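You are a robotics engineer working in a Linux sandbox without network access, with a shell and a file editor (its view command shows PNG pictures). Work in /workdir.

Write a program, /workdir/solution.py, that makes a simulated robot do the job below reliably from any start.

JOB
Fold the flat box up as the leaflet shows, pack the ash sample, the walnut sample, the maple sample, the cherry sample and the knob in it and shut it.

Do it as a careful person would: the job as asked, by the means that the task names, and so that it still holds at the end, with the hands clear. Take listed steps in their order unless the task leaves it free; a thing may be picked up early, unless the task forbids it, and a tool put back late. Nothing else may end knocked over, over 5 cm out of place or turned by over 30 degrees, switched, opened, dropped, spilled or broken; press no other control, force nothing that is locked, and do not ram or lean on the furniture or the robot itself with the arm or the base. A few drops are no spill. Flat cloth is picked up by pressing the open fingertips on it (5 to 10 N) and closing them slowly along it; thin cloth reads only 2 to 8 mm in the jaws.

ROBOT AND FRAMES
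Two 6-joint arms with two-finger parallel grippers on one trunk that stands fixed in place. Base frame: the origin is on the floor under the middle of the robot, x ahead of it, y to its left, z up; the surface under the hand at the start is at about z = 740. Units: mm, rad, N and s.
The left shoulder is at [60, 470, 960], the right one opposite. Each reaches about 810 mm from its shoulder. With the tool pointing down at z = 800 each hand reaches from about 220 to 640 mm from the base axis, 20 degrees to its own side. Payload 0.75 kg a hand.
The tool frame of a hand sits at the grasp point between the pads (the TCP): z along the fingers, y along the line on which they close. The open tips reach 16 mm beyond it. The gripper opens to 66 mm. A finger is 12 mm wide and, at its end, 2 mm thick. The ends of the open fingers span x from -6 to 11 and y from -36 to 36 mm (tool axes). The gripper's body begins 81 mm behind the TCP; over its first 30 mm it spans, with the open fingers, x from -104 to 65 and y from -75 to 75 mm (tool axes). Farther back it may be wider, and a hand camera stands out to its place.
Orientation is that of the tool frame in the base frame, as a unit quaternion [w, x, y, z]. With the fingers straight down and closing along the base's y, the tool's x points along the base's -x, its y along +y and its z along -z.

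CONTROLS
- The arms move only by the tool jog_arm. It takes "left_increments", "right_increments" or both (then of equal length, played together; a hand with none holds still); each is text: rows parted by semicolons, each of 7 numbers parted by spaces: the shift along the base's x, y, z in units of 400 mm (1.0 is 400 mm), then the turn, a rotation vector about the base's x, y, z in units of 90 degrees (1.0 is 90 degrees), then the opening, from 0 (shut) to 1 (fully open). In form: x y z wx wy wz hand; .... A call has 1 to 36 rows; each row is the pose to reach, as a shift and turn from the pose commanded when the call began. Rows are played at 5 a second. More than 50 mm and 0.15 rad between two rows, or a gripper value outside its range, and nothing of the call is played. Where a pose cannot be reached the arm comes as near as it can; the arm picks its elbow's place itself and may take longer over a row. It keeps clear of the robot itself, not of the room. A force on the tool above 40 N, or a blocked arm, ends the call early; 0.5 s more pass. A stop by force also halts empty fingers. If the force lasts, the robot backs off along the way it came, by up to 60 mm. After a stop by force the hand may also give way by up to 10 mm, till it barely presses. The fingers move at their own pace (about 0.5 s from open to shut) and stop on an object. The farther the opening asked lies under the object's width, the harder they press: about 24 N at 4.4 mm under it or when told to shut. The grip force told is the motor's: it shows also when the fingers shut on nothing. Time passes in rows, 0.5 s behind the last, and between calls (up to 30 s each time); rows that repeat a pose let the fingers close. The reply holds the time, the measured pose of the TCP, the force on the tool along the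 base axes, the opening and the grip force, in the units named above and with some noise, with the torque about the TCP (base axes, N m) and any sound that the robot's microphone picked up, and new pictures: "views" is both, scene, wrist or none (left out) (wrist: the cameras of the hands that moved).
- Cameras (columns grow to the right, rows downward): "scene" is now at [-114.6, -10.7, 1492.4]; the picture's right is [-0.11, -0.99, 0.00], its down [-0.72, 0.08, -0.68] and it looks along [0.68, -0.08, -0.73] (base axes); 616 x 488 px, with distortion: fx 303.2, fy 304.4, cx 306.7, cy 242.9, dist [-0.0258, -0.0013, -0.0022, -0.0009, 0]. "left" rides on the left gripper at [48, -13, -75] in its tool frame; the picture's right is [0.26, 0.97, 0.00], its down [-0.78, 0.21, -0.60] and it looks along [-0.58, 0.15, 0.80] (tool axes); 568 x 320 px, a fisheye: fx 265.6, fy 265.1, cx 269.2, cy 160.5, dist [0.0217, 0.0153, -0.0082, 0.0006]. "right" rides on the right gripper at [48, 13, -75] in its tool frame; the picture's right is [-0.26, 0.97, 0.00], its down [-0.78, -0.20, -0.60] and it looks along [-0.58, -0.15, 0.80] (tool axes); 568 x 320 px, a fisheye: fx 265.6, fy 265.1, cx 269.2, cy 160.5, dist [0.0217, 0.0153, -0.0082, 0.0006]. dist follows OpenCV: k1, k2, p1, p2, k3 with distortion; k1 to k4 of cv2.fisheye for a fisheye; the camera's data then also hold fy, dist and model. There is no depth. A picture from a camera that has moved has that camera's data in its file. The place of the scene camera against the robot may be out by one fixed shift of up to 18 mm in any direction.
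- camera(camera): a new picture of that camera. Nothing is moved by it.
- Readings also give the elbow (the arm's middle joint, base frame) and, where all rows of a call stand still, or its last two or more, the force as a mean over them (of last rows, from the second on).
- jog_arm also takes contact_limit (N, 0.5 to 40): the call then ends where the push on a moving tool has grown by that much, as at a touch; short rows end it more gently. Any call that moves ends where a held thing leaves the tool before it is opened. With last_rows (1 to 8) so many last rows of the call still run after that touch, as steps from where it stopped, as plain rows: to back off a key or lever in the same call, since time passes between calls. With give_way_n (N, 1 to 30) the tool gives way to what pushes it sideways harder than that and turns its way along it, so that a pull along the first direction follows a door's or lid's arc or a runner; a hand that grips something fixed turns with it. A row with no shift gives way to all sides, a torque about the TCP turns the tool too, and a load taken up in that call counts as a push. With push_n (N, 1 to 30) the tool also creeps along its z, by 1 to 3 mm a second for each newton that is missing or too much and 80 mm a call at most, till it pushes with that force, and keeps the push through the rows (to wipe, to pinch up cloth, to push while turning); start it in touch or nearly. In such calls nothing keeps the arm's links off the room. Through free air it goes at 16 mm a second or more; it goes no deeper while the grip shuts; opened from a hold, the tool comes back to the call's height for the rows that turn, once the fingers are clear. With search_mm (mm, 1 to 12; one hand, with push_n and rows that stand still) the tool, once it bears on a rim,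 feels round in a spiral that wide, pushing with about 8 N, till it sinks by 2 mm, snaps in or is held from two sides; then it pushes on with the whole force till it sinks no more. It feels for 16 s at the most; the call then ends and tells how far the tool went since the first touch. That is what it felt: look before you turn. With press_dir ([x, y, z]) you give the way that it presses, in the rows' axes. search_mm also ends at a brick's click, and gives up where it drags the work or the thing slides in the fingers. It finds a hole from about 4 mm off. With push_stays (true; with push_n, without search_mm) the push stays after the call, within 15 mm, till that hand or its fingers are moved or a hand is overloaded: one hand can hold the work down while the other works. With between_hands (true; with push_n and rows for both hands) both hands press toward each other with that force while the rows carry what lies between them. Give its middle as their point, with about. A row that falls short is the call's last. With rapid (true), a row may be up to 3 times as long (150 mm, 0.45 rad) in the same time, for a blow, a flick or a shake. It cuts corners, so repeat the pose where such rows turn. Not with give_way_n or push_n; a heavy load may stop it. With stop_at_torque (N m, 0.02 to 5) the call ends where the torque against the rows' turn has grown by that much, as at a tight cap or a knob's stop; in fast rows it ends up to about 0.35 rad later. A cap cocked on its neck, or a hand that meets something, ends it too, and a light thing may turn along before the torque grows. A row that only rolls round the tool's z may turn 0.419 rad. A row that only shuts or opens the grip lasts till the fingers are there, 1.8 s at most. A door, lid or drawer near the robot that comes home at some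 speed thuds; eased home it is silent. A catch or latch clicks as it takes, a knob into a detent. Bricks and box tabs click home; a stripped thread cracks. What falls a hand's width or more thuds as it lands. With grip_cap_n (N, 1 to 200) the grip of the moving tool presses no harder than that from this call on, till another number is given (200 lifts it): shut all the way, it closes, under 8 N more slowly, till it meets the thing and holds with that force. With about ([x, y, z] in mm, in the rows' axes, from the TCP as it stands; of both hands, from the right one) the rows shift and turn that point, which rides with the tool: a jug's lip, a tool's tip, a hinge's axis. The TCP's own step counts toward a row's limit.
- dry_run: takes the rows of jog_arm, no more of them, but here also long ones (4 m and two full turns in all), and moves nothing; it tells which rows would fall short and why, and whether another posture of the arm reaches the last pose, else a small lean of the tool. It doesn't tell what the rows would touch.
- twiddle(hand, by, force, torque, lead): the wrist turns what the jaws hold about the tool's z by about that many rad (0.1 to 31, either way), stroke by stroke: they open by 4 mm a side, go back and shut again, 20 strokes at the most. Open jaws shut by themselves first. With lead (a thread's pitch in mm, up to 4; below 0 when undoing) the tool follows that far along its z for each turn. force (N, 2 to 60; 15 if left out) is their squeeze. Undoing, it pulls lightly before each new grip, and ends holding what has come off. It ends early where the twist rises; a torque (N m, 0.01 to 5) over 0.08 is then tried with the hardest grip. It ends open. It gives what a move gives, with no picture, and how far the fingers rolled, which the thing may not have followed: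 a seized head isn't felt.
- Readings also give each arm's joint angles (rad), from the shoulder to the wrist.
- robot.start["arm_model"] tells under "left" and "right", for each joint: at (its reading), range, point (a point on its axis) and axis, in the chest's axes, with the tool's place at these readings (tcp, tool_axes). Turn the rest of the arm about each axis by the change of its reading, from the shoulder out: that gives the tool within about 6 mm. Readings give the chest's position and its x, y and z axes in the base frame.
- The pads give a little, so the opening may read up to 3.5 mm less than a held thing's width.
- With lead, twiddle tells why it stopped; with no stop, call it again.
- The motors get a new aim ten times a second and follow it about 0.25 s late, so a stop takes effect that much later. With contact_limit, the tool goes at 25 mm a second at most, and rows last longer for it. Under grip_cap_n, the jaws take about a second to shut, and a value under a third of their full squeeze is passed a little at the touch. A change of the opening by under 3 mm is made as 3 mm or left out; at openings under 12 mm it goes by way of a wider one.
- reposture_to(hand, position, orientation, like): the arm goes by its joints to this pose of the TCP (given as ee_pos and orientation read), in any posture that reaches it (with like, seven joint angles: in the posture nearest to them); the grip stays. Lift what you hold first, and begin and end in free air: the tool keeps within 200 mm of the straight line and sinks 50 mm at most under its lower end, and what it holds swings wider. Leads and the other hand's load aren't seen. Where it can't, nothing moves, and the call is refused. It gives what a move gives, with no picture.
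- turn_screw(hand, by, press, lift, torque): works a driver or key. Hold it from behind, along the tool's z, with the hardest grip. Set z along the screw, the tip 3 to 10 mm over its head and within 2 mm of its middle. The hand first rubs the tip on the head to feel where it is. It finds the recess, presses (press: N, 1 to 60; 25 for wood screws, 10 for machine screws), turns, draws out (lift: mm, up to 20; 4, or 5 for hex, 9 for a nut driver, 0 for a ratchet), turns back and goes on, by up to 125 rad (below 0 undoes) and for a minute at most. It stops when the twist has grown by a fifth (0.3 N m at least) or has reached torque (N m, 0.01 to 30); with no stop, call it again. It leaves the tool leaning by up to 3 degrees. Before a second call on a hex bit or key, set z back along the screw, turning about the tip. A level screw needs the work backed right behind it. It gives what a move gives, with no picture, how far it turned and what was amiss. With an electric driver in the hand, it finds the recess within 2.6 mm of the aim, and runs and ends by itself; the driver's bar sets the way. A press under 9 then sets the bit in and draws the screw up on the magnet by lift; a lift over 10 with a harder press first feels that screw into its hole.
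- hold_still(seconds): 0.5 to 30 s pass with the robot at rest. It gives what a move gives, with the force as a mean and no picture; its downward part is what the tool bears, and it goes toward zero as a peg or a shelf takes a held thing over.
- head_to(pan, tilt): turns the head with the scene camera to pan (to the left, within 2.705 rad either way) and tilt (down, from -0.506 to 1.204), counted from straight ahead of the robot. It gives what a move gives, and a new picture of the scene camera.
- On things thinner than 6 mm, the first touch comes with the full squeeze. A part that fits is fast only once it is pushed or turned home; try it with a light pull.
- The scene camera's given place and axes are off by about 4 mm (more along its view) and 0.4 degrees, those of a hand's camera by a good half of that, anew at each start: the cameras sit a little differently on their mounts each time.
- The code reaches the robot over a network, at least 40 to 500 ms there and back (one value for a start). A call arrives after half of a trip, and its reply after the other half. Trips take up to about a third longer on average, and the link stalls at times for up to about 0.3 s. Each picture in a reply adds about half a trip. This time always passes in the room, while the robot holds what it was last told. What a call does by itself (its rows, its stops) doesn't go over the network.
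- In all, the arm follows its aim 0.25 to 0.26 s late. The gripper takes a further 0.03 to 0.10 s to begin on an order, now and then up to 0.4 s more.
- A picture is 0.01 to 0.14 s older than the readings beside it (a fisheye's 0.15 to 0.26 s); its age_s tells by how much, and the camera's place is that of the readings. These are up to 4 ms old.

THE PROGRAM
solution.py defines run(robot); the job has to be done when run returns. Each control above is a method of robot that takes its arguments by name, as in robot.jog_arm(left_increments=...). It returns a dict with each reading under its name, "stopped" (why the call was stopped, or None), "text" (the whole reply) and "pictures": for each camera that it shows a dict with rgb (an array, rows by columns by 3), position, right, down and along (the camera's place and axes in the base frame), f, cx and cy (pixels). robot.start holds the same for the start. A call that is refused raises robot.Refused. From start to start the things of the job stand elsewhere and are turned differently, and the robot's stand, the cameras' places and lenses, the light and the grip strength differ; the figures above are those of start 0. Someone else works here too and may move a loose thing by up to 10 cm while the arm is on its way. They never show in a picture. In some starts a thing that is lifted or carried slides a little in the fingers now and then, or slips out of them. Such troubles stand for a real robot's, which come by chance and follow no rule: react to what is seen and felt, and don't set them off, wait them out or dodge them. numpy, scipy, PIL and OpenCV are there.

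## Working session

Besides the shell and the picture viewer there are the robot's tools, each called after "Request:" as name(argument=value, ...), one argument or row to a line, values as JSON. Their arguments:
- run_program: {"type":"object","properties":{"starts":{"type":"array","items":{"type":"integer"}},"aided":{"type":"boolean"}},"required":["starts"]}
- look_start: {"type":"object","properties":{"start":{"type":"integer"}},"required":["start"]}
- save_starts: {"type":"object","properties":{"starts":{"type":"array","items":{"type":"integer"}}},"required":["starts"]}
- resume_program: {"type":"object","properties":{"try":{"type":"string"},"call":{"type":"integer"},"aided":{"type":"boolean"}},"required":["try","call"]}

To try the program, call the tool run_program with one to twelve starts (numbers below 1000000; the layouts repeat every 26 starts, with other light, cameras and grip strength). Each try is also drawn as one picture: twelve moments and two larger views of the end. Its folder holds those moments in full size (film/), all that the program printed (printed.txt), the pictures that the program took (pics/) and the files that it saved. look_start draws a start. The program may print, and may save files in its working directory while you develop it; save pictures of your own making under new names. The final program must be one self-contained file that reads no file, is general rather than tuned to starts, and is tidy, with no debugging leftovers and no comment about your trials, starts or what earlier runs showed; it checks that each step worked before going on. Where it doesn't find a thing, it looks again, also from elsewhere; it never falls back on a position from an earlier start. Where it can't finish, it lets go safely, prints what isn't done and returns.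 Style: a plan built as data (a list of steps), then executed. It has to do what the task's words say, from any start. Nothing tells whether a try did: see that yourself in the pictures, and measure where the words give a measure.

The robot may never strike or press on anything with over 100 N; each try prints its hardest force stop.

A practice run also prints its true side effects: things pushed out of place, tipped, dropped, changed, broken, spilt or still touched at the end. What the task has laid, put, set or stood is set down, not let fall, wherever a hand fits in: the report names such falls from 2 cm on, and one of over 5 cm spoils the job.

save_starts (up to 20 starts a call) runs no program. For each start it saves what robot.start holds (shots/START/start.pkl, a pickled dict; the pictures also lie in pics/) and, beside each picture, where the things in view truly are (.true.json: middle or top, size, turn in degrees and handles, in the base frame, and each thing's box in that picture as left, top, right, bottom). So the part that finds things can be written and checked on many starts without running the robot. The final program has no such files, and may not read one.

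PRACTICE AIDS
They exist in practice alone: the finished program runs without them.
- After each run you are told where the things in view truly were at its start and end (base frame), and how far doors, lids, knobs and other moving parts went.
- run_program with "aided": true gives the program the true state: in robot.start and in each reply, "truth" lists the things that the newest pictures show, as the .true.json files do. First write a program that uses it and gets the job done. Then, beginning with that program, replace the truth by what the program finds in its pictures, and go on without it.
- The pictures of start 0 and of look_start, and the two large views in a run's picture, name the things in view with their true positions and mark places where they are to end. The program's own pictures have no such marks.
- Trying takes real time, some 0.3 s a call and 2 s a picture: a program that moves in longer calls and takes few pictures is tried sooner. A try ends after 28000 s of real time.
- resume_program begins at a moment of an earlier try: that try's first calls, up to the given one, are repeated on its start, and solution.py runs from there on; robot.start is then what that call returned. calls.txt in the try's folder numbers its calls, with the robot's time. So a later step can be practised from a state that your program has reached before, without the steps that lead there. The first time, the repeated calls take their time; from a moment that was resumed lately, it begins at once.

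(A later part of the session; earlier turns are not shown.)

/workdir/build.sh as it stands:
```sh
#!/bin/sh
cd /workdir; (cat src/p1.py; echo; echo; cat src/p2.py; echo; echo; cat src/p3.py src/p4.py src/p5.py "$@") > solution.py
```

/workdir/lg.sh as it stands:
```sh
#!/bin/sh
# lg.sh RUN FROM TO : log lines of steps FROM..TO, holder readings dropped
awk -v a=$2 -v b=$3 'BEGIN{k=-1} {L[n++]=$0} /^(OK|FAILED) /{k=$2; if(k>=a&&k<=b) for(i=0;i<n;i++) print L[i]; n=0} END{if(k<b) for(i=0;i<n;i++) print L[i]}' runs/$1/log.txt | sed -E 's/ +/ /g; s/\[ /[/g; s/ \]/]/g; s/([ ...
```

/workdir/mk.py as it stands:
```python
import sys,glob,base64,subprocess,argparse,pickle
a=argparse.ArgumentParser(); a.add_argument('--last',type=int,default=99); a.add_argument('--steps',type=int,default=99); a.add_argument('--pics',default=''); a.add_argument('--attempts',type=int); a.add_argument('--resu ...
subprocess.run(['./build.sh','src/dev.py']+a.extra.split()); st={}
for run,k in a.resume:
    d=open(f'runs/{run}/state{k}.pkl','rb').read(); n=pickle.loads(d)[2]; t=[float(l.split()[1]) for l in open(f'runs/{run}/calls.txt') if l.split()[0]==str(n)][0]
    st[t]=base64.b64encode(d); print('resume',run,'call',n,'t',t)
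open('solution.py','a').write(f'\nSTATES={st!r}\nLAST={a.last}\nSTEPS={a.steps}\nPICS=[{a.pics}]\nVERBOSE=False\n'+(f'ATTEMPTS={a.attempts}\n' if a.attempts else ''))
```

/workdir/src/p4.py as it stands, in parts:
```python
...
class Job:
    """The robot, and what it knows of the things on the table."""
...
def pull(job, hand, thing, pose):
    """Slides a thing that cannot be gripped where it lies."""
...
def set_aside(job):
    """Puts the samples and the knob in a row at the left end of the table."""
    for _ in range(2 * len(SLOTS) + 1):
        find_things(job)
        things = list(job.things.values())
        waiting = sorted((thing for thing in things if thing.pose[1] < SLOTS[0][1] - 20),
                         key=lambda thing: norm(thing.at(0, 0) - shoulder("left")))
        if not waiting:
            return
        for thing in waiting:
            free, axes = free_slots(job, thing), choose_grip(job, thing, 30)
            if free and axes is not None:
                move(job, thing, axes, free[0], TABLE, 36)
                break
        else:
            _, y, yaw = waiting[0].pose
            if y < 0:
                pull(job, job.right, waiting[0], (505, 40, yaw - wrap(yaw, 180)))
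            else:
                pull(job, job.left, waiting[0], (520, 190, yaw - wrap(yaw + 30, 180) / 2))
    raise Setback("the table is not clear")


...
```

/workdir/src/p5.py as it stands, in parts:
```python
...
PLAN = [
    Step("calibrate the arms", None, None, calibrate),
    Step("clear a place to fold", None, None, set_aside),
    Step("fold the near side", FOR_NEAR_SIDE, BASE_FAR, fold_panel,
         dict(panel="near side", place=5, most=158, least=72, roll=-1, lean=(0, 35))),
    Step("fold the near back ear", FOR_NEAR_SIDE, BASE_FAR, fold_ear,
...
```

```bash
cd /workdir && sed -i 's/(505, 40, yaw - wrap(yaw, 180))/(480, 20, yaw)/; s/            if y < 0:/            if y < 5:/' src/p4.py && ./build.sh && timeout 500 python3 mock.py start 2>&1 | grep -E "PULLr|SETB|Error|line" | sed -E 's/.*(PULL.*)/\1/' | cut -c1-150; python3 mk.py --attempts 3
```

```text
PULLr maple [534. -44.  13.]   maple [480.  20.] t20
PULLr maple [575. -30.   0.]   maple [480.  20.] t15
PULLr maple [572.  -7.   2.]   maple [480.  20.] t15
PULLr maple [580. -14.  -2.]   maple [480.  20.] t15
```

Request:
run_program(
  starts=[0,12,8,14,18,4],
  aided=true,
)

```text
start 0: the program ran to its end; ended at 1041 s after 507 calls; force stops 4, the hardest at 48 N; side effects: none; picture: runs/051_start0/film.png
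truly, at the start (base frame, mm): flat box middle [487.0, -220.0, 741.0], turned 165.0 degrees; ash sample middle [352.0, 46.0, 749.0], turned -116.0 degrees; flat box inside top [486.0, -221.0, 743.0], turned 165.0 degrees; walnut sample middle [488.0, 50.0, 749.0], turned -113.0 degrees; maple sample middle [623.0, 78.0, 749.0], turned -93.0 degrees; cherry sample middle [423.0, 172.0, 749.0], turned -74.0 degrees; knob middle [562.0, 181.0, 754.0], turned -76.0 degrees; flat box right side middle [374.0, -190.0, 741.0], turned to 0.0 degrees (shut 90.0, open 0.0); flat box right front ear middle [403.0, -77.0, 741.0], turned to -0.0 degrees (shut 90.0, open 0.0); flat box right back ear middle [344.0, -303.0, 741.0], turned to 0.0 degrees (shut 90.0, open 0.0); flat box front wall middle [517.0, -106.0, 741.0], turned to -0.0 degrees (shut 90.0, open 0.0); flat box back wall middle [457.0, -333.0, 741.0], turned to -0.0 degrees (shut 90.0, open 0.0); flat box wall top middle [524.0, -78.0, 741.0], turned to -0.0 degrees (shut 90.0, open 0.0); flat box right lid wing middle [325.0, -418.0, 741.0], turned to 0.0 degrees (shut 90.0, open 0.0); flat box inner wall middle [531.0, -51.0, 741.0], turned to -0.0 degrees (shut 90.0, open 0.0); flat box lid middle [429.0, -442.0, 741.0], turned to 0.0 degrees (shut 90.0, open 0.0)
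truly, at the end (base frame, mm): flat box middle [426.0, 36.0, 742.0], turned -180.0 degrees; ash sample middle [397.0, 306.0, 749.0], turned -180.0 degrees; flat box inside top [426.0, 34.0, 743.0], turned -180.0 degrees; walnut sample middle [544.0, 306.0, 749.0], turned -180.0 degrees; maple sample middle [616.0, 307.0, 749.0], turned 180.0 degrees; cherry sample middle [324.0, 306.0, 749.0], turned 180.0 degrees; knob middle [468.0, 306.0, 754.0], turned -135.0 degrees; flat box lid flap middle [429.0, -301.0, 742.0], turned to 0.0 degrees (shut 90.0, open 0.0); flat box right lid wing middle [321.0, -197.0, 742.0], turned to 0.1 degrees (shut 90.0, open 0.0); flat box wall top middle [425.0, 161.0, 784.0], turned to 46.8 degrees (shut 90.0, open 0.0); flat box inner wall middle [426.0, 144.0, 806.0], turned to 34.1 degrees (shut 90.0, open 0.0); flat box lid middle [428.0, -193.0, 741.0], turned to 0.0 degrees (shut 90.0, open 0.0); flat box right front ear middle [364.0, 124.0, 767.0], turned to 89.8 degrees (shut 90.0, open 0.0); flat box front wall middle [426.0, 144.0, 761.0], turned to 49.2 degrees (shut 90.0, open 0.0); flat box left front ear middle [488.0, 125.0, 767.0], turned to 89.4 degrees (shut 90.0, open 0.0); flat box left lid wing middle [535.0, -196.0, 742.0], turned to 0.1 degrees (shut 90.0, open 0.0)
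truly, parts that move: flat box right side turns from 90 (shut) to 0 (open) degrees: 0 at the start, 0 to 157.9 on the way, 90.1 at the end; flat box right front ear turns from 90 (shut) to 0 (open) degrees: -0 at the start, -68 to 168.7 on the way, 89.8 at the end; flat box right back ear turns from 90 (shut) to 0 (open) degrees: 0 at the start, -67.9 to 169.9 on the way, 91.5 at the end; flat box front wall turns from 90 (shut) to 0 (open) degrees: -0 at the start, -0 to 91 on the way, 49.2 at the end; flat box back wall turns from 90 (shut) to 0 (open) degrees: -0 at the start, -6.4 to -0 on the way, -0 at the end; flat box wall top turns from 90 (shut) to 0 (open) degrees: -0 at the start, -0 to 88.2 on the way, 46.8 at the end; flat box right lid wing turns from 90 (shut) to 0 (open) degrees: 0 at the start, 0 to 0.1 on the way, 0.1 at the end; flat box inner wall turns from 90 (shut) to 0 (open) degrees: -0 at the start, -0 to 69.3 on the way, 34.1 at the end
fold the near back ear: stopped in row 6 (left hand): the force on the tool passed its limit at 40 N (the readings are from after the stop); the comma
crease the top of the front wall: the top of the front wall has not given
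roll the inner wall over the ears: stopped in row 12 (left hand): the force on the tool passed its limit at 48 N (the readings are from after the stop
roll the inner wall over the ears: stopped in row 10 (left hand): the force on the tool passed its limit at 45 N (the readings are from after the stop
roll the inner wall over the ears: stopped in row 11 (left hand): the force on the tool passed its limit at 47 N (the readings are from after the stop
FAILED 10 roll the inner wall over the ears call 507 t 1040.8 cpu 5 fw=49

start 12: the program ran to its end; ended at 834 s after 441 calls; force stops 0; side effects: none; picture: runs/051_start12/film.png
truly, at the start (base frame, mm): flat box middle [429.0, -241.0, 741.0], turned -172.0 degrees; ash sample middle [332.0, 71.0, 749.0], turned -96.0 degrees; flat box inside top [430.0, -243.0, 743.0], turned -172.0 degrees; walnut sample middle [492.0, 65.0, 749.0], turned -83.0 degrees; maple sample middle [575.0, -30.0, 749.0], turned -90.0 degrees; cherry sample middle [443.0, 161.0, 749.0], turned -76.0 degrees; knob middle [601.0, 134.0, 754.0], turned -80.0 degrees; flat box right front ear middle [297.0, -142.0, 741.0], turned to -0.0 degrees (shut 90.0, open 0.0); flat box front wall middle [413.0, -125.0, 741.0], turned to -0.0 degrees (shut 90.0, open 0.0); flat box wall top middle [409.0, -97.0, 741.0], turned to -0.0 degrees (shut 90.0, open 0.0); flat box right side middle [313.0, -258.0, 741.0], turned to 0.0 degrees (shut 90.0, open 0.0); flat box inner wall middle [405.0, -69.0, 741.0], turned to -0.0 degrees (shut 90.0, open 0.0); flat box left front ear middle [529.0, -109.0, 741.0], turned to -0.0 degrees (shut 90.0, open 0.0); flat box right back ear middle [330.0, -373.0, 741.0], turned to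 0.0 degrees (shut 90.0, open 0.0); flat box left side middle [545.0, -225.0, 741.0], turned to 0.0 degrees (shut 90.0, open 0.0); flat box back wall middle [446.0, -357.0, 741.0], turned to -0.0 degrees (shut 90.0, open 0.0)
truly, at the end (base frame, mm): flat box middle [409.0, 37.0, 742.0], turned 180.0 degrees; ash sample middle [323.0, 304.0, 749.0], turned -179.0 degrees; flat box inside top [409.0, 35.0, 743.0], turned 180.0 degrees; walnut sample middle [467.0, 306.0, 749.0], turned -179.0 degrees; maple sample middle [607.0, 306.0, 749.0], turned -180.0 degrees; cherry sample middle [392.0, 307.0, 749.0], turned -180.0 degrees; knob middle [538.0, 308.0, 754.0], turned -139.0 degrees; flat box lid flap middle [409.0, -300.0, 742.0], turned to 0.0 degrees (shut 90.0, open 0.0); flat box inner wall middle [409.0, 166.0, 806.0], turned to 30.8 degrees (shut 90.0, open 0.0); flat box wall top middle [409.0, 168.0, 778.0], turned to 26.8 degrees (shut 90.0, open 0.0); flat box right lid wing middle [302.0, -196.0, 742.0], turned to 0.0 degrees (shut 90.0, open 0.0); flat box lid middle [409.0, -193.0, 741.0], turned to 0.0 degrees (shut 90.0, open 0.0); flat box right front ear middle [346.0, 126.0, 769.0], turned to 88.7 degrees (shut 90.0, open 0.0); flat box front wall middle [409.0, 148.0, 758.0], turned to 40.7 degrees (shut 90.0, open 0.0); flat box left lid wing middle [516.0, -196.0, 742.0], turned to 0.1 degrees (shut 90.0, open 0.0); flat box left front ear middle [474.0, 126.0, 769.0], turned to 88.7 degrees (shut 90.0, open 0.0)
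truly, parts that move: flat box right front ear turns from 90 (shut) to 0 (open) degrees: -0 at the start, -61.7 to 168.3 on the way, 88.7 at the end; flat box front wall turns from 90 (shut) to 0 (open) degrees: -0 at the start, -0 to 92.7 on the way, 40.7 at the end; flat box wall top turns from 90 (shut) to 0 (open) degrees: -0 at the start, -0 to 63.7 on the way, 26.8 at the end; flat box right side turns from 90 (shut) to 0 (open) degrees: 0 at the start, 0 to 156.1 on the way, 86.6 at the end; flat box inner wall turns from 90 (shut) to 0 (open) degrees: -0 at the start, -0 to 80.9 on the way, 30.8 at the end; flat box left front ear turns from 90 (shut) to 0 (open) degrees: -0 at the start, -74 to 171 on the way, 88.7 at the end; flat box right back ear turns from 90 (shut) to 0 (open) degrees: 0 at the start, -61.6 to 168 on the way, 92.7 at the end; flat box left side turns from 90 (shut) to 0 (open) degrees: 0 at the start, 0 to 159.9 on the way, 85.1 at the end
crease the top of the front wall: the top of the front wall has not given
crease the top of the front wall: the top of the front wall has not given
crease the top of the front wall: the top of the front wall has not given
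FAILED 9 crease the top of the front wall call 441 t 833.6 cpu 5 nfe=89 fw=41 wt=27 ns=87 iw=31 ffe=89

start 8: the program ran to its end; ended at 814 s after 452 calls; force stops 3, the hardest at 48 N; side effects: none; picture: runs/051_start8/film.png
truly, at the start (base frame, mm): flat box middle [376.0, -233.0, 741.0], turned -166.0 degrees; ash sample middle [301.0, 11.0, 749.0], turned -78.0 degrees; flat box inside top [376.0, -235.0, 743.0], turned -166.0 degrees; walnut sample middle [440.0, 32.0, 749.0], turned -87.0 degrees; maple sample middle [582.0, 37.0, 749.0], turned -114.0 degrees; cherry sample middle [416.0, 185.0, 749.0], turned -131.0 degrees; knob middle [579.0, 131.0, 754.0], turned -78.0 degrees; flat box front wall middle [348.0, -119.0, 741.0], turned to -0.0 degrees (shut 90.0, open 0.0); flat box wall top middle [341.0, -91.0, 741.0], turned to -0.0 degrees (shut 90.0, open 0.0); flat box left side middle [490.0, -206.0, 741.0], turned to 0.0 degrees (shut 90.0, open 0.0); flat box inner wall middle [335.0, -64.0, 741.0], turned to -0.0 degrees (shut 90.0, open 0.0); flat box right side middle [262.0, -261.0, 741.0], turned to 0.0 degrees (shut 90.0, open 0.0); flat box left front ear middle [462.0, -92.0, 741.0], turned to -0.0 degrees (shut 90.0, open 0.0); flat box right front ear middle [234.0, -147.0, 741.0], turned to -0.0 degrees (shut 90.0, open 0.0); flat box back wall middle [403.0, -347.0, 741.0], turned to -0.0 degrees (shut 90.0, open 0.0); flat box left back ear middle [517.0, -319.0, 741.0], turned to 0.0 degrees (shut 90.0, open 0.0)
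truly, at the end (base frame, mm): flat box middle [414.0, 33.0, 742.0], turned 180.0 degrees; ash sample middle [400.0, 302.0, 749.0], turned 180.0 degrees; flat box inside top [414.0, 31.0, 743.0], turned 180.0 degrees; walnut sample middle [470.0, 303.0, 749.0], turned 179.0 degrees; maple sample middle [613.0, 304.0, 749.0], turned 180.0 degrees; cherry sample middle [326.0, 305.0, 749.0], turned 180.0 degrees; knob middle [544.0, 302.0, 754.0], turned -136.0 degrees; flat box lid flap middle [413.0, -304.0, 742.0], turned to 0.0 degrees (shut 90.0, open 0.0); flat box right lid wing middle [307.0, -199.0, 742.0], turned to 0.1 degrees (shut 90.0, open 0.0); flat box inner wall middle [415.0, 144.0, 809.0], turned to 35.3 degrees (shut 90.0, open 0.0); flat box wall top middle [415.0, 157.0, 785.0], turned to 35.3 degrees (shut 90.0, open 0.0); flat box lid middle [414.0, -196.0, 741.0], turned to -0.0 degrees (shut 90.0, open 0.0); flat box right front ear middle [352.0, 122.0, 767.0], turned to 89.8 degrees (shut 90.0, open 0.0); flat box front wall middle [415.0, 141.0, 762.0], turned to 51.4 degrees (shut 90.0, open 0.0); flat box left lid wing middle [521.0, -200.0, 742.0], turned to 0.1 degrees (shut 90.0, open 0.0); flat box left front ear middle [480.0, 121.0, 770.0], turned to 90.5 degrees (shut 90.0, open 0.0)
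truly, parts that move: flat box front wall turns from 90 (shut) to 0 (open) degrees: -0 at the start, -0 to 91.2 on the way, 51.4 at the end; flat box wall top turns from 90 (shut) to 0 (open) degrees: -0 at the start, -0 to 79.2 on the way, 35.3 at the end; flat box left side turns from 90 (shut) to 0 (open) degrees: 0 at the start, 0 to 160 on the way, 84.5 at the end; flat box inner wall turns from 90 (shut) to 0 (open) degrees: -0 at the start, -0 to 70.5 on the way, 35.3 at the end; flat box right side turns from 90 (shut) to 0 (open) degrees: 0 at the start, 0 to 158.9 on the way, 89.6 at the end; flat box left front ear turns from 90 (shut) to 0 (open) degrees: -0 at the start, -74.8 to 172 on the way, 90.5 at the end; flat box right front ear turns from 90 (shut) to 0 (open) degrees: -0 at the start, -71.1 to 171 on the way, 89.8 at the end; flat box back wall turns from 90 (shut) to 0 (open) degrees: -0 at the start, -0.2 to -0 on the way, -0 at the end
crease the top of the front wall: the top of the front wall has not given
roll the inner wall over the ears: stopped in row 10 (left hand): the force on the tool passed its limit at 48 N (the readings are from after the stop
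roll the inner wall over the ears: stopped in row 11 (left hand): the force on the tool passed its limit at 47 N (the readings are from after the stop
roll the inner wall over the ears: stopped in row 12 (left hand): the force on the tool passed its limit at 45 N (the readings are from after the stop
FAILED 10 roll the inner wall over the ears call 452 t 814.5 cpu 5 fw=51 wt=35 fs=84 ffe=90 fbe=88

start 14: the program ran to its end; ended at 1079 s after 528 calls; force stops 3, the hardest at 52 N; side effects: none; picture: runs/051_start14/film.png
truly, at the start (base frame, mm): flat box middle [443.0, -174.0, 741.0], turned 142.0 degrees; ash sample middle [380.0, 96.0, 749.0], turned -89.0 degrees; flat box inside top [442.0, -175.0, 743.0], turned 142.0 degrees; walnut sample middle [485.0, 74.0, 749.0], turned -91.0 degrees; maple sample middle [638.0, 95.0, 749.0], turned -98.0 degrees; cherry sample middle [457.0, 169.0, 749.0], turned -83.0 degrees; knob middle [580.0, 175.0, 754.0], turned -56.0 degrees; flat box right side middle [351.0, -102.0, 741.0], turned to 0.0 degrees (shut 90.0, open 0.0); flat box right back ear middle [279.0, -194.0, 741.0], turned to 0.0 degrees (shut 90.0, open 0.0); flat box back wall middle [371.0, -266.0, 741.0], turned to -0.0 degrees (shut 90.0, open 0.0); flat box right front ear middle [423.0, -9.0, 741.0], turned to -0.0 degrees (shut 90.0, open 0.0); flat box front wall middle [515.0, -82.0, 741.0], turned to -0.0 degrees (shut 90.0, open 0.0); flat box right lid wing middle [215.0, -291.0, 741.0], turned to 0.0 degrees (shut 90.0, open 0.0); flat box wall top middle [533.0, -59.0, 741.0], turned to -0.0 degrees (shut 90.0, open 0.0); flat box lid middle [302.0, -355.0, 741.0], turned to -0.0 degrees (shut 90.0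, open 0.0); flat box left side middle [535.0, -246.0, 741.0], turned to 0.0 degrees (shut 90.0, open 0.0)
truly, at the end (base frame, mm): flat box middle [410.0, 36.0, 742.0], turned 179.0 degrees; ash sample middle [327.0, 302.0, 749.0], turned 180.0 degrees; flat box inside top [410.0, 35.0, 743.0], turned 179.0 degrees; walnut sample middle [470.0, 301.0, 749.0], turned -180.0 degrees; maple sample middle [613.0, 301.0, 749.0], turned 179.0 degrees; cherry sample middle [394.0, 304.0, 749.0], turned 179.0 degrees; knob middle [543.0, 295.0, 754.0], turned -118.0 degrees; flat box lid flap middle [406.0, -300.0, 742.0], turned to 0.0 degrees (shut 90.0, open 0.0); flat box right lid wing middle [300.0, -195.0, 742.0], turned to 0.1 degrees (shut 90.0, open 0.0); flat box wall top middle [411.0, 161.0, 783.0], turned to 49.8 degrees (shut 90.0, open 0.0); flat box inner wall middle [411.0, 145.0, 806.0], turned to 29.8 degrees (shut 90.0, open 0.0); flat box lid middle [407.0, -193.0, 741.0], turned to 0.0 degrees (shut 90.0, open 0.0); flat box front wall middle [411.0, 145.0, 761.0], turned to 48.7 degrees (shut 90.0, open 0.0); flat box right front ear middle [349.0, 124.0, 767.0], turned to 91.8 degrees (shut 90.0, open 0.0); flat box left lid wing middle [514.0, -197.0, 742.0], turned to 0.1 degrees (shut 90.0, open 0.0); flat box left front ear middle [474.0, 123.0, 768.0], turned to 91.6 degrees (shut 90.0, open 0.0)
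truly, parts that move: flat box right side turns from 90 (shut) to 0 (open) degrees: 0 at the start, 0 to 158.1 on the way, 89.8 at the end; flat box right back ear turns from 90 (shut) to 0 (open) degrees: 0 at the start, -68.8 to 168.4 on the way, 90.9 at the end; flat box back wall turns from 90 (shut) to 0 (open) degrees: -0 at the start, -0.5 to -0 on the way, -0 at the end; flat box right front ear turns from 90 (shut) to 0 (open) degrees: -0 at the start, -68.9 to 171.3 on the way, 91.8 at the end; flat box front wall turns from 90 (shut) to 0 (open) degrees: -0 at the start, -0 to 91.3 on the way, 48.7 at the end; flat box right lid wing turns from 90 (shut) to 0 (open) degrees: 0 at the start, 0 to 0.1 on the way, 0.1 at the end; flat box wall top turns from 90 (shut) to 0 (open) degrees: -0 at the start, -0 to 88.6 on the way, 49.8 at the end; flat box lid turns from 90 (shut) to 0 (open) degrees: -0 at the start, -0 to 0.2 on the way, 0 at the end
clear a place to fold: the fingers do not get past the ash sample
crease the top of the front wall: the top of the front wall has not given
roll the inner wall over the ears: stopped in row 10 (left hand): the force on the tool passed its limit at 46 N (the readings are from after the stop
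roll the inner wall over the ears: stopped in row 9 (left hand): the force on the tool passed its limit at 46 N (the readings are from after the stop)
roll the inner wall over the ears: stopped in row 11 (left hand): the force on the tool passed its limit at 52 N (the readings are from after the stop
FAILED 10 roll the inner wall over the ears call 528 t 1078.4 cpu 4 nfe=92 wt=50 fs=87 ffe=92

start 18: the program ran to its end; ended at 889 s after 476 calls; force stops 2, the hardest at 46 N; side effects: none; picture: runs/051_start18/film.png
truly, at the start (base frame, mm): flat box middle [454.0, -186.0, 741.0], turned 146.0 degrees; ash sample middle [361.0, 77.0, 749.0], turned -79.0 degrees; flat box inside top [453.0, -188.0, 743.0], turned 146.0 degrees; walnut sample middle [504.0, 67.0, 749.0], turned -102.0 degrees; maple sample middle [622.0, 73.0, 749.0], turned -79.0 degrees; cherry sample middle [453.0, 178.0, 749.0], turned -112.0 degrees; knob middle [599.0, 180.0, 754.0], turned -113.0 degrees; flat box right side middle [357.0, -120.0, 741.0], turned to 0.0 degrees (shut 90.0, open 0.0); flat box right back ear middle [291.0, -217.0, 741.0], turned to 0.0 degrees (shut 90.0, open 0.0); flat box back wall middle [388.0, -283.0, 741.0], turned to -0.0 degrees (shut 90.0, open 0.0); flat box right front ear middle [423.0, -23.0, 741.0], turned to -0.0 degrees (shut 90.0, open 0.0); flat box front wall middle [519.0, -89.0, 741.0], turned to -0.0 degrees (shut 90.0, open 0.0); flat box left side middle [550.0, -252.0, 741.0], turned to 0.0 degrees (shut 90.0, open 0.0); flat box wall top middle [536.0, -65.0, 741.0], turned to -0.0 degrees (shut 90.0, open 0.0); flat box right lid wing middle [234.0, -318.0, 741.0], turned to 0.0 degrees (shut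 90.0, open 0.0); flat box left back ear middle [485.0, -349.0, 741.0], turned to 0.0 degrees (shut 90.0, open 0.0)
truly, at the end (base frame, mm): flat box middle [413.0, 46.0, 742.0], turned -180.0 degrees; ash sample middle [396.0, 307.0, 749.0], turned -180.0 degrees; flat box inside top [413.0, 45.0, 743.0], turned -180.0 degrees; walnut sample middle [469.0, 305.0, 749.0], turned 180.0 degrees; maple sample middle [612.0, 308.0, 749.0], turned 179.0 degrees; cherry sample middle [324.0, 307.0, 749.0], turned -180.0 degrees; knob middle [545.0, 302.0, 754.0], turned -176.0 degrees; flat box lid flap middle [414.0, -290.0, 742.0], turned to 0.0 degrees (shut 90.0, open 0.0); flat box wall top middle [413.0, 169.0, 785.0], turned to 54.0 degrees (shut 90.0, open 0.0); flat box right lid wing middle [307.0, -187.0, 742.0], turned to 0.1 degrees (shut 90.0, open 0.0); flat box inner wall middle [413.0, 146.0, 800.0], turned to 46.0 degrees (shut 90.0, open 0.0); flat box lid middle [414.0, -183.0, 741.0], turned to 0.0 degrees (shut 90.0, open 0.0); flat box right front ear middle [350.0, 135.0, 769.0], turned to 88.2 degrees (shut 90.0, open 0.0); flat box front wall middle [413.0, 154.0, 762.0], turned to 51.5 degrees (shut 90.0, open 0.0); flat box left front ear middle [476.0, 135.0, 767.0], turned to 89.9 degrees (shut 90.0, open 0.0); flat box left lid wing middle [521.0, -186.0, 742.0], turned to 0.1 degrees (shut 90.0, open 0.0)
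truly, parts that move: flat box right side turns from 90 (shut) to 0 (open) degrees: 0 at the start, 0 to 156 on the way, 86.8 at the end; flat box right back ear turns from 90 (shut) to 0 (open) degrees: 0 at the start, -61.1 to 168.9 on the way, 93.4 at the end; flat box back wall turns from 90 (shut) to 0 (open) degrees: -0 at the start, -0.3 to 0.2 on the way, -0 at the end; flat box right front ear turns from 90 (shut) to 0 (open) degrees: -0 at the start, -61.1 to 168.1 on the way, 88.2 at the end; flat box front wall turns from 90 (shut) to 0 (open) degrees: -0 at the start, -0 to 91.2 on the way, 51.5 at the end; flat box left side turns from 90 (shut) to 0 (open) degrees: 0 at the start, 0 to 160.2 on the way, 89.2 at the end; flat box wall top turns from 90 (shut) to 0 (open) degrees: -0 at the start, -0 to 95.1 on the way, 54 at the end; flat box right lid wing turns from 90 (shut) to 0 (open) degrees: 0 at the start, 0 to 0.1 on the way, 0.1 at the end
clear a place to fold: the fingers do not get past the cherry sample
roll the inner wall over the ears: the inner wall does not lie against the front wall
roll the inner wall over the ears: stopped in row 11 (left hand): the force on the tool passed its limit at 46 N (the readings are from after the stop
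roll the inner wall over the ears: stopped in row 10 (left hand): the force on the tool passed its limit at 46 N (the readings are from after the stop
FAILED 10 roll the inner wall over the ears call 476 t 888.8 cpu 4 ns=87 nfe=88 fw=52 fs=89 wt=54

start 4: the program ran to its end; ended at 344 s after 163 calls; force stops 0; side effects: none; picture: runs/051_start4/film.png
truly, at the start (base frame, mm): flat box middle [370.0, -217.0, 741.0], turned -169.0 degrees; ash sample middle [303.0, 40.0, 749.0], turned -65.0 degrees; flat box inside top [370.0, -219.0, 743.0], turned -169.0 degrees; walnut sample middle [502.0, 39.0, 749.0], turned -88.0 degrees; maple sample middle [534.0, -44.0, 749.0], turned -77.0 degrees; cherry sample middle [352.0, 131.0, 749.0], turned -88.0 degrees; knob middle [544.0, 158.0, 754.0], turned -87.0 degrees; flat box front wall middle [347.0, -102.0, 741.0], turned to -0.0 degrees (shut 90.0, open 0.0); flat box wall top middle [341.0, -74.0, 741.0], turned to -0.0 degrees (shut 90.0, open 0.0); flat box right front ear middle [232.0, -125.0, 741.0], turned to -0.0 degrees (shut 90.0, open 0.0); flat box right side middle [255.0, -240.0, 741.0], turned to 0.0 degrees (shut 90.0, open 0.0); flat box inner wall middle [336.0, -46.0, 741.0], turned to -0.0 degrees (shut 90.0, open 0.0); flat box left front ear middle [462.0, -79.0, 741.0], turned to -0.0 degrees (shut 90.0, open 0.0); flat box left side middle [485.0, -194.0, 741.0], turned to 0.0 degrees (shut 90.0, open 0.0); flat box back wall middle [393.0, -332.0, 741.0], turned to -0.0 degrees (shut 90.0, open 0.0); flat box right back ear middle [278.0, -355.0, 741.0], turned to 0.0 degrees (shut 90.0, open 0.0)
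truly, at the end (base frame, mm): flat box middle [370.0, -217.0, 741.0], turned -169.0 degrees; ash sample middle [397.0, 309.0, 749.0], turned 1.0 degrees; flat box inside top [370.0, -219.0, 743.0], turned -169.0 degrees; walnut sample middle [539.0, 311.0, 749.0], turned -180.0 degrees; maple sample middle [534.0, -43.0, 749.0], turned -77.0 degrees; cherry sample middle [327.0, 308.0, 749.0], turned -180.0 degrees; knob middle [470.0, 304.0, 754.0], turned -139.0 degrees; flat box right back ear middle [278.0, -355.0, 741.0], turned to 0.0 degrees (shut 90.0, open 0.0); flat box back wall middle [393.0, -332.0, 741.0], turned to -0.0 degrees (shut 90.0, open 0.0); flat box right side middle [255.0, -240.0, 741.0], turned to 0.0 degrees (shut 90.0, open 0.0); flat box right lid wing middle [311.0, -466.0, 741.0], turned to 0.0 degrees (shut 90.0, open 0.0); flat box lid middle [415.0, -442.0, 741.0], turned to 0.0 degrees (shut 90.0, open 0.0); flat box left back ear middle [508.0, -309.0, 741.0], turned to 0.0 degrees (shut 90.0, open 0.0); flat box left side middle [485.0, -194.0, 741.0], turned to 0.0 degrees (shut 90.0, open 0.0); flat box left lid wing middle [521.0, -424.0, 741.0], turned to 0.0 degrees (shut 90.0, open 0.0); flat box right front ear middle [232.0, -125.0, 741.0], turned to -0.0 degrees (shut 90.0, open 0.0)
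truly, parts that move: flat box front wall turns from 90 (shut) to 0 (open) degrees: -0 at the start, -0 to -0 on the way, -0 at the end; flat box wall top turns from 90 (shut) to 0 (open) degrees: -0 at the start, -0 to -0 on the way, -0 at the end; flat box right front ear turns from 90 (shut) to 0 (open) degrees: -0 at the start, -0 to -0 on the way, -0 at the end; flat box right side turns from 90 (shut) to 0 (open) degrees: 0 at the start, 0 to 0 on the way, 0 at the end; flat box inner wall turns from 90 (shut) to 0 (open) degrees: -0 at the start, -0 to -0 on the way, -0 at the end; flat box left front ear turns from 90 (shut) to 0 (open) degrees: -0 at the start, -0 to -0 on the way, -0 at the end; flat box left side turns from 90 (shut) to 0 (open) degrees: 0 at the start, 0 to 0 on the way, 0 at the end; flat box back wall turns from 90 (shut) to 0 (open) degrees: -0 at the start, -0 to -0 on the way, -0 at the end
clear a place to fold: the fingers do not get past the walnut sample
clear a place to fold: the fingers do not get past the walnut sample
clear a place to fold: the right hand cannot reach [486.  14. 760.]
FAILED 1 clear a place to fold call 163 t 344.0 cpu 9
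```

```bash
cd /workdir && for s in 0 18 12; do echo == $s; ./lg.sh 051_start$s 8 10 | sed -E 's/ r\[.*g0//' | awk '/^OK 8/{p=1} p' | grep -vE "^ [0-9]+ (r\[.*)?$" | head -$([ $s = 18 ] && echo 30 || echo 14); done
```

```text
== 0
OK 8 raise the front wall call 413 t 823.2 cpu 3 fw=45 wt=6 iw=19
 look414 [413.5 38.1 -0.6] err[-1.2 0.2 0.1] fit[232]/[2] fw 44/45 wt 16/6 iw 11/19 ns 90/84
 415 l[0.6 130.1 127.2] d[0.6 -1.9 2.2] g66 
 look417 l [414.3 37.4 -0.6] err[-0.4 -0.4 0.1] fit[231 57]/[1 5] wt 17/6 iw 12/19 ns 90/84
 418 l[-0.5 129.6 55.2] d[-0.5 -2.4 0.1] g66 
 419 l[-1 131.2 53.8] d[-1 -0.8 -1.2] g66 
 420 l[-2.1 44.7 72.3] d[-2.1 -2.2 1.1] g66 nfe=96 fw=91 wt=16 iw=31 ffe=103 
 421 l[-7 41.8 38.3] d[-7 -5.8 -8.3] g50 ns=89 nfe=89 fw=88 wt=88 iw=46 ffe=89 
 422 l[3.5 119.7 119.6] d[3.5 3.6 -2.3] g50 fw=50 wt=45 iw=24 
crease the top of the front wall: the top of the front wall has not given
 423 l[8.1 126.6 219.6] d[4.5 4.6 0] g64 
 425 l[-83.1 297.8 163.2] d[4.1 1.3 4.5] g64 
 429 l[-85.5 297.4 159.1] d[1.8 0.9 0.4] g64 
 look431 [414.7 37.7 -0.2] err[-0.8 -0.1 0.1] fit[241]/[46] fw 42/50 wt 17/45 iw 12/24 nfe 95/89
== 18
OK 8 raise the front wall call 398 t 726.1 cpu 2 fw=44 wt=8 iw=20
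 look399 [412.1 40.6 -0.3] err[-0.3 0.1 -0.1] fit[221]/[2] fw 41/44 wt 18/8 iw 12/20
 400 l[-3.6 128.6 125.4] d[-3.6 -4.7 1.9] g66 
 look402 l [413.2 40 -0.3] err[0.8 -0.5 -0.1] fit[222 57]/[2 5] wt 19/8 iw 12/20
 403 l[-2.5 130.4 53.3] d[-2.5 -2.8 -0.2] g66 
 404 l[-0.6 132.7 53.1] d[-0.6 -0.6 -0.4] g66 
 405 l[-0.9 45.4 71.3] d[-0.9 -0.7 0.7] g66 nfe=96 fw=91 wt=18 ffe=109 iw=32 
 406 l[-3.6 41.6 45.6] d[-3.6 -6 -1.1] g50 nfe=93 wt=37 ffe=97 iw=91 
 407 l[3.4 119.1 121.2] d[3.4 3 -0.8] g51 ns=84 fw=46 wt=20 ffe=90 iw=45 
 look409 l [412.9 40.9 -0.3] err[0.6 0.2 -0.1] fit[240 108]/[3 4] fw 39/46 wt 57/20 iw 15/45
OK 9 crease the top of the front wall call 409 t 750.5 cpu 2 ns=84 nfe=93 fw=46 wt=20 iw=45
 look410 [412.1 41 -0.3] err[-0.3 0.3 -0.1] fit[237]/[6] fw 35/46 wt 56/20 iw 16/45
 411 l[3.1 176 124.8] d[3.1 2.9 -0.7] g66 
 look413 l [413 38.3 -0.4] err[0.6 -2.2 -0.2] fit[238 21]/[5 3] fw 38/46 wt 53/20 iw 16/45
 414 l[-0 173.5 77.4] d[-0 0.4 1.9] g66 
 415 l[-3.7 76.9 62] d[-3.7 -6.4 0.5] g66 nfe=89 fw=68 iw=51 
 416 l[-1 54 40.5] d[-1 -31.2 28.4] g48 fw=89 fs=90 wt=95 iw=65 
 417 l[-3 50.8 25.1] d[-3 -22.2 14.1] g39 iw=59 
 418 l[-4.3 53 21.8] d[-4.3 -24 12.8] g30 
 419 l[-4.5 55.1 21.1] d[-4.5 -25.9 14.1] g25 
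 420 l[-4.9 60.1 19.4] d[-4.9 -24.9 13.4] g14 
 421 l[-5.7 67 15.9] d[-5.7 -20.7 9.9] g0 wt=90 iw=63 
 422 l[-5.7 67 15.9] d[-5.7 -20.7 9.9] g0 
 423 l[-8.2 46.5 21.6] d[-8.2 -25.5 13.6] g58 ns=90 wt=88 iw=65 [409.4 49.4 -1]
 424 l[-3.4 70.7 74.7] d[-3.4 -1.3 -3.3] g60 fw=52 wt=54 iw=46 
roll the inner wall over the ears: the inner wall does not lie against the front wall
 425 l[-2.9 73.8 171.4] d[0.3 0.7 -3.2] g66 ns=87 
 427 l[-88 293.6 163.7] d[0.8 0.4 3.2] g66 
 431 l[-86.9 292.8 160.5] d[1.9 -0.4 -0.1] g66 
 look433 [409.4 44.8 -0.3] err[1.1 -1.1 -0.2] fit[307]/[13] iw 16/46 nfe 95/88
== 12
OK 8 raise the front wall call 375 t 680.0 cpu 3 fw=45 wt=14 iw=9
 look376 [413 36.4 -1.4] err[-0.5 -0.2 -0] fit[209]/[2] fw 42/45 wt 15/14
 377 l[-2.7 132.4 122.6] d[-2.7 -2.7 -0.6] g66 
 380 l[-1.9 132.8 52.1] d[-1.9 -2.3 -1.1] g66 
 381 l[-0.6 134.5 52] d[-0.6 -0.6 -1.2] g66 
 382 l[-1.9 46.8 73.3] d[-1.9 -0.5 1.9] g66 nfe=104 fw=92 wt=29 iw=14 ffe=114 
 383 l[-10.4 34.5 62.1] d[-10.4 -13 15.4] g50 nfe=120 wt=63 iw=24 ffe=118 fs=84 
 384 l[1.5 119.5 120.4] d[1.5 3.4 -1.6] g50 fw=52 wt=35 iw=10 ffe=91 
crease the top of the front wall: the top of the front wall has not given
 385 l[3.9 126.4 221] d[2.3 4.2 0.7] g64 nfe=91 
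 387 l[-91.2 286.5 170.5] d[-0.6 -0.2 6.3] g64 
 391 l[-90.4 286.2 165.2] d[0.3 -0.5 1.1] g64 
 look393 [411.8 35.4 -1.1] err[-1 0.4 0.1] fit[247]/[42] fw 44/52 wt 15/34
 look396 r [412.9 34.8 -1] err[0.2 -0.2 0] fit[178 49]/[42 0] fw 45/52 wt 15/34
```

```bash
cd /workdir && for s in 4 14 18; do echo == $s; ./lg.sh 051_start$s 1 1 | grep -B7 "do not get past" | head -17; done; echo; ./lg.sh 051_start0 2 3 | grep -B9 -A1 "STOP" | cut -c1-150
```

```text
== 4
 102 l[-28.6 -1.6 65.1] d[-4.4 -1.6 -5.4] g66 
 sight103 walnut sample [502.1 34.5 1.5] before[4.4 0.7 -2 0 0] after[4.4 -0.8 -0.5 0 0] fit[76]/[0]
 104 l[1.1 1.3 22.6] d[1.1 1.3 -2.4] g66 
 105 l[1 1.2 22.9] d[1 1.2 -2.1] g66 
 106 l[0.8 0.6 21.9] d[0.8 0.6 -3.1] g66 
 107 l[-0.6 2 20] d[-0.6 2 -5] g66 
 108 l[1.7 -1.4 18.8] d[1.7 -1.4 8.8] g66 
clear a place to fold: the fingers do not get past the walnut sample
--
 119 l[-27.7 -1.5 66] d[-3.6 -1.5 -4.5] g66 
 sight120 walnut sample [502 34.6 1.4] before[4.4 -0.8 -0.5 0 0] after[4.4 -0.7 -0.6 0 0] fit[78]/[0]
 121 l[0.8 1.6 24.4] d[0.8 1.6 -0.6] g66 
 122 l[2.2 -0.1 25.2] d[2.2 -0.1 0.2] g66 
 123 l[2 -0.3 23.8] d[2 -0.3 -1.2] g66 
 124 l[0.1 2.2 19] d[0.1 2.2 -6] g66 
 125 l[0.9 0.5 17.1] d[0.9 0.5 7.1] g66 
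clear a place to fold: the fingers do not get past the walnut sample
== 14
 58 l[-25.9 -2.4 75] d[-0.9 -2.4 -2] g66 
 60 l[1.8 -1.5 24.6] d[1.8 -1.5 -0.4] g66 
 61 l[1 -0.2 21.9] d[1 -0.2 -3.1] g66 
 62 l[-0.2 1 20.9] d[-0.2 1 -4.1] g66 
 63 l[-0.7 2.5 21.1] d[-0.7 2.5 -3.9] g66 
 64 l[1.5 -0.1 18.7] d[1.5 -0.1 8.7] g66 
clear a place to fold: the fingers do not get past the ash sample
== 18
 50 l[-26.1 -0.6 75.1] d[-1.1 -0.6 -1.9] g66 
 52 l[2.2 1.1 24.1] d[2.2 1.1 -0.9] g66 
 53 l[2.9 0.9 24.2] d[2.9 0.9 -0.8] g66 
 54 l[0.5 2 21.8] d[0.5 2 -3.2] g66 
 55 l[-0.8 2.2 21.5] d[-0.8 2.2 -3.5] g66 
 56 l[0.2 1.3 18.2] d[0.2 1.3 8.2] g66 
clear a place to fold: the fingers do not get past the cherry sample

 222 l[44.7 20.5 6.7] d[-1 0.5 -0.3] g65 r[-37.6 6.5 22.5] d[0.6 2 -1] g31 ns=158 nfe=-68 nbe=-68 
 bent222 160 torque 328 F[4.7 0 -11.5] ns=158 nfe=-68 nbe=-68
 223 l[45.2 20.6 7] d[-0.5 0.6 -0] g66 r[-82.7 5.9 101.1] d[1 1.2 -0.9] g61 ns=90 nfe=-33 nbe=-33 
 look226 lr [440.5 -53.4 -1.3] err[-0.4 -0.1 0] fit[256 94 75]/[0 4 6] ns 90/90 nfe -34/-33 nbe -32/-33
OK 2 fold the near side call 226 t 433.2 cpu 4 ns=90 nfe=-33 nbe=-33
 227 r[-128.4 -70.7 104.5] d[0.8 2 3.1] g61 
 230 r[-129.3 -71.5 31.4] d[-0.6 1.2 -0.7] g61 
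 231 r[-95.2 -89.5 30.6] d[-1.4 -0.2 -1] g64 ns=94 nbe=31 
 232 r[-76.1 -94.5 25.8] d[1.4 -22.3 -5.5] g60 ns=102 nbe=33 bw=-6 [457.6 -40.6 2.8]
 STOP 233 stopped in row 6 (left hand): the force on the tool passed its limit at 40 N (the readings are from after the stop); the
 233 r[-65.8 -86.4 27.9] d[12.9 -32 -3.4] g44 ns=84 nbe=65 bw=-0 [463 -36.8 3.1]
```

```bash
cd /workdir && for s in 14 8; do echo == $s; ./lg.sh 051_start$s 8 10 | sed -E 's/ r\[.*g0//' | awk '/^OK 8/{p=1} p' | grep -vE "^ [0-9]+ (r\[.*)?$" | sed -n 6,9p; done
```

```text
== 14
 430 l[-0.6 132.3 53.1] d[-0.6 -1.1 -0.5] g66 
 431 l[-0.7 46.9 71.6] d[-0.7 0.6 0.8] g66 nfe=100 fw=91 wt=16 ffe=110 iw=32 
 432 l[-3.9 46.1 39.2] d[-3.9 -1.5 -7.5] g50 nfe=90 fw=88 wt=89 ffe=90 iw=54 
 433 l[3.5 121.8 120.6] d[3.5 5.7 -1.3] g50 ns=89 fw=47 wt=46 iw=26 
== 8
 360 l[-1.3 129.9 54.8] d[-1.3 -3.1 0.1] g66 
 361 l[-1.7 132.6 52.7] d[-1.7 -0.4 -1.9] g66 
 362 l[-1.2 133.5 52.7] d[-1.2 0.6 -1.9] g66 
 363 l[-1.3 46.7 72.4] d[-1.3 -0.4 1.1] g66 fw=91 wt=20 iw=27 ffe=109 nfe=99 
```

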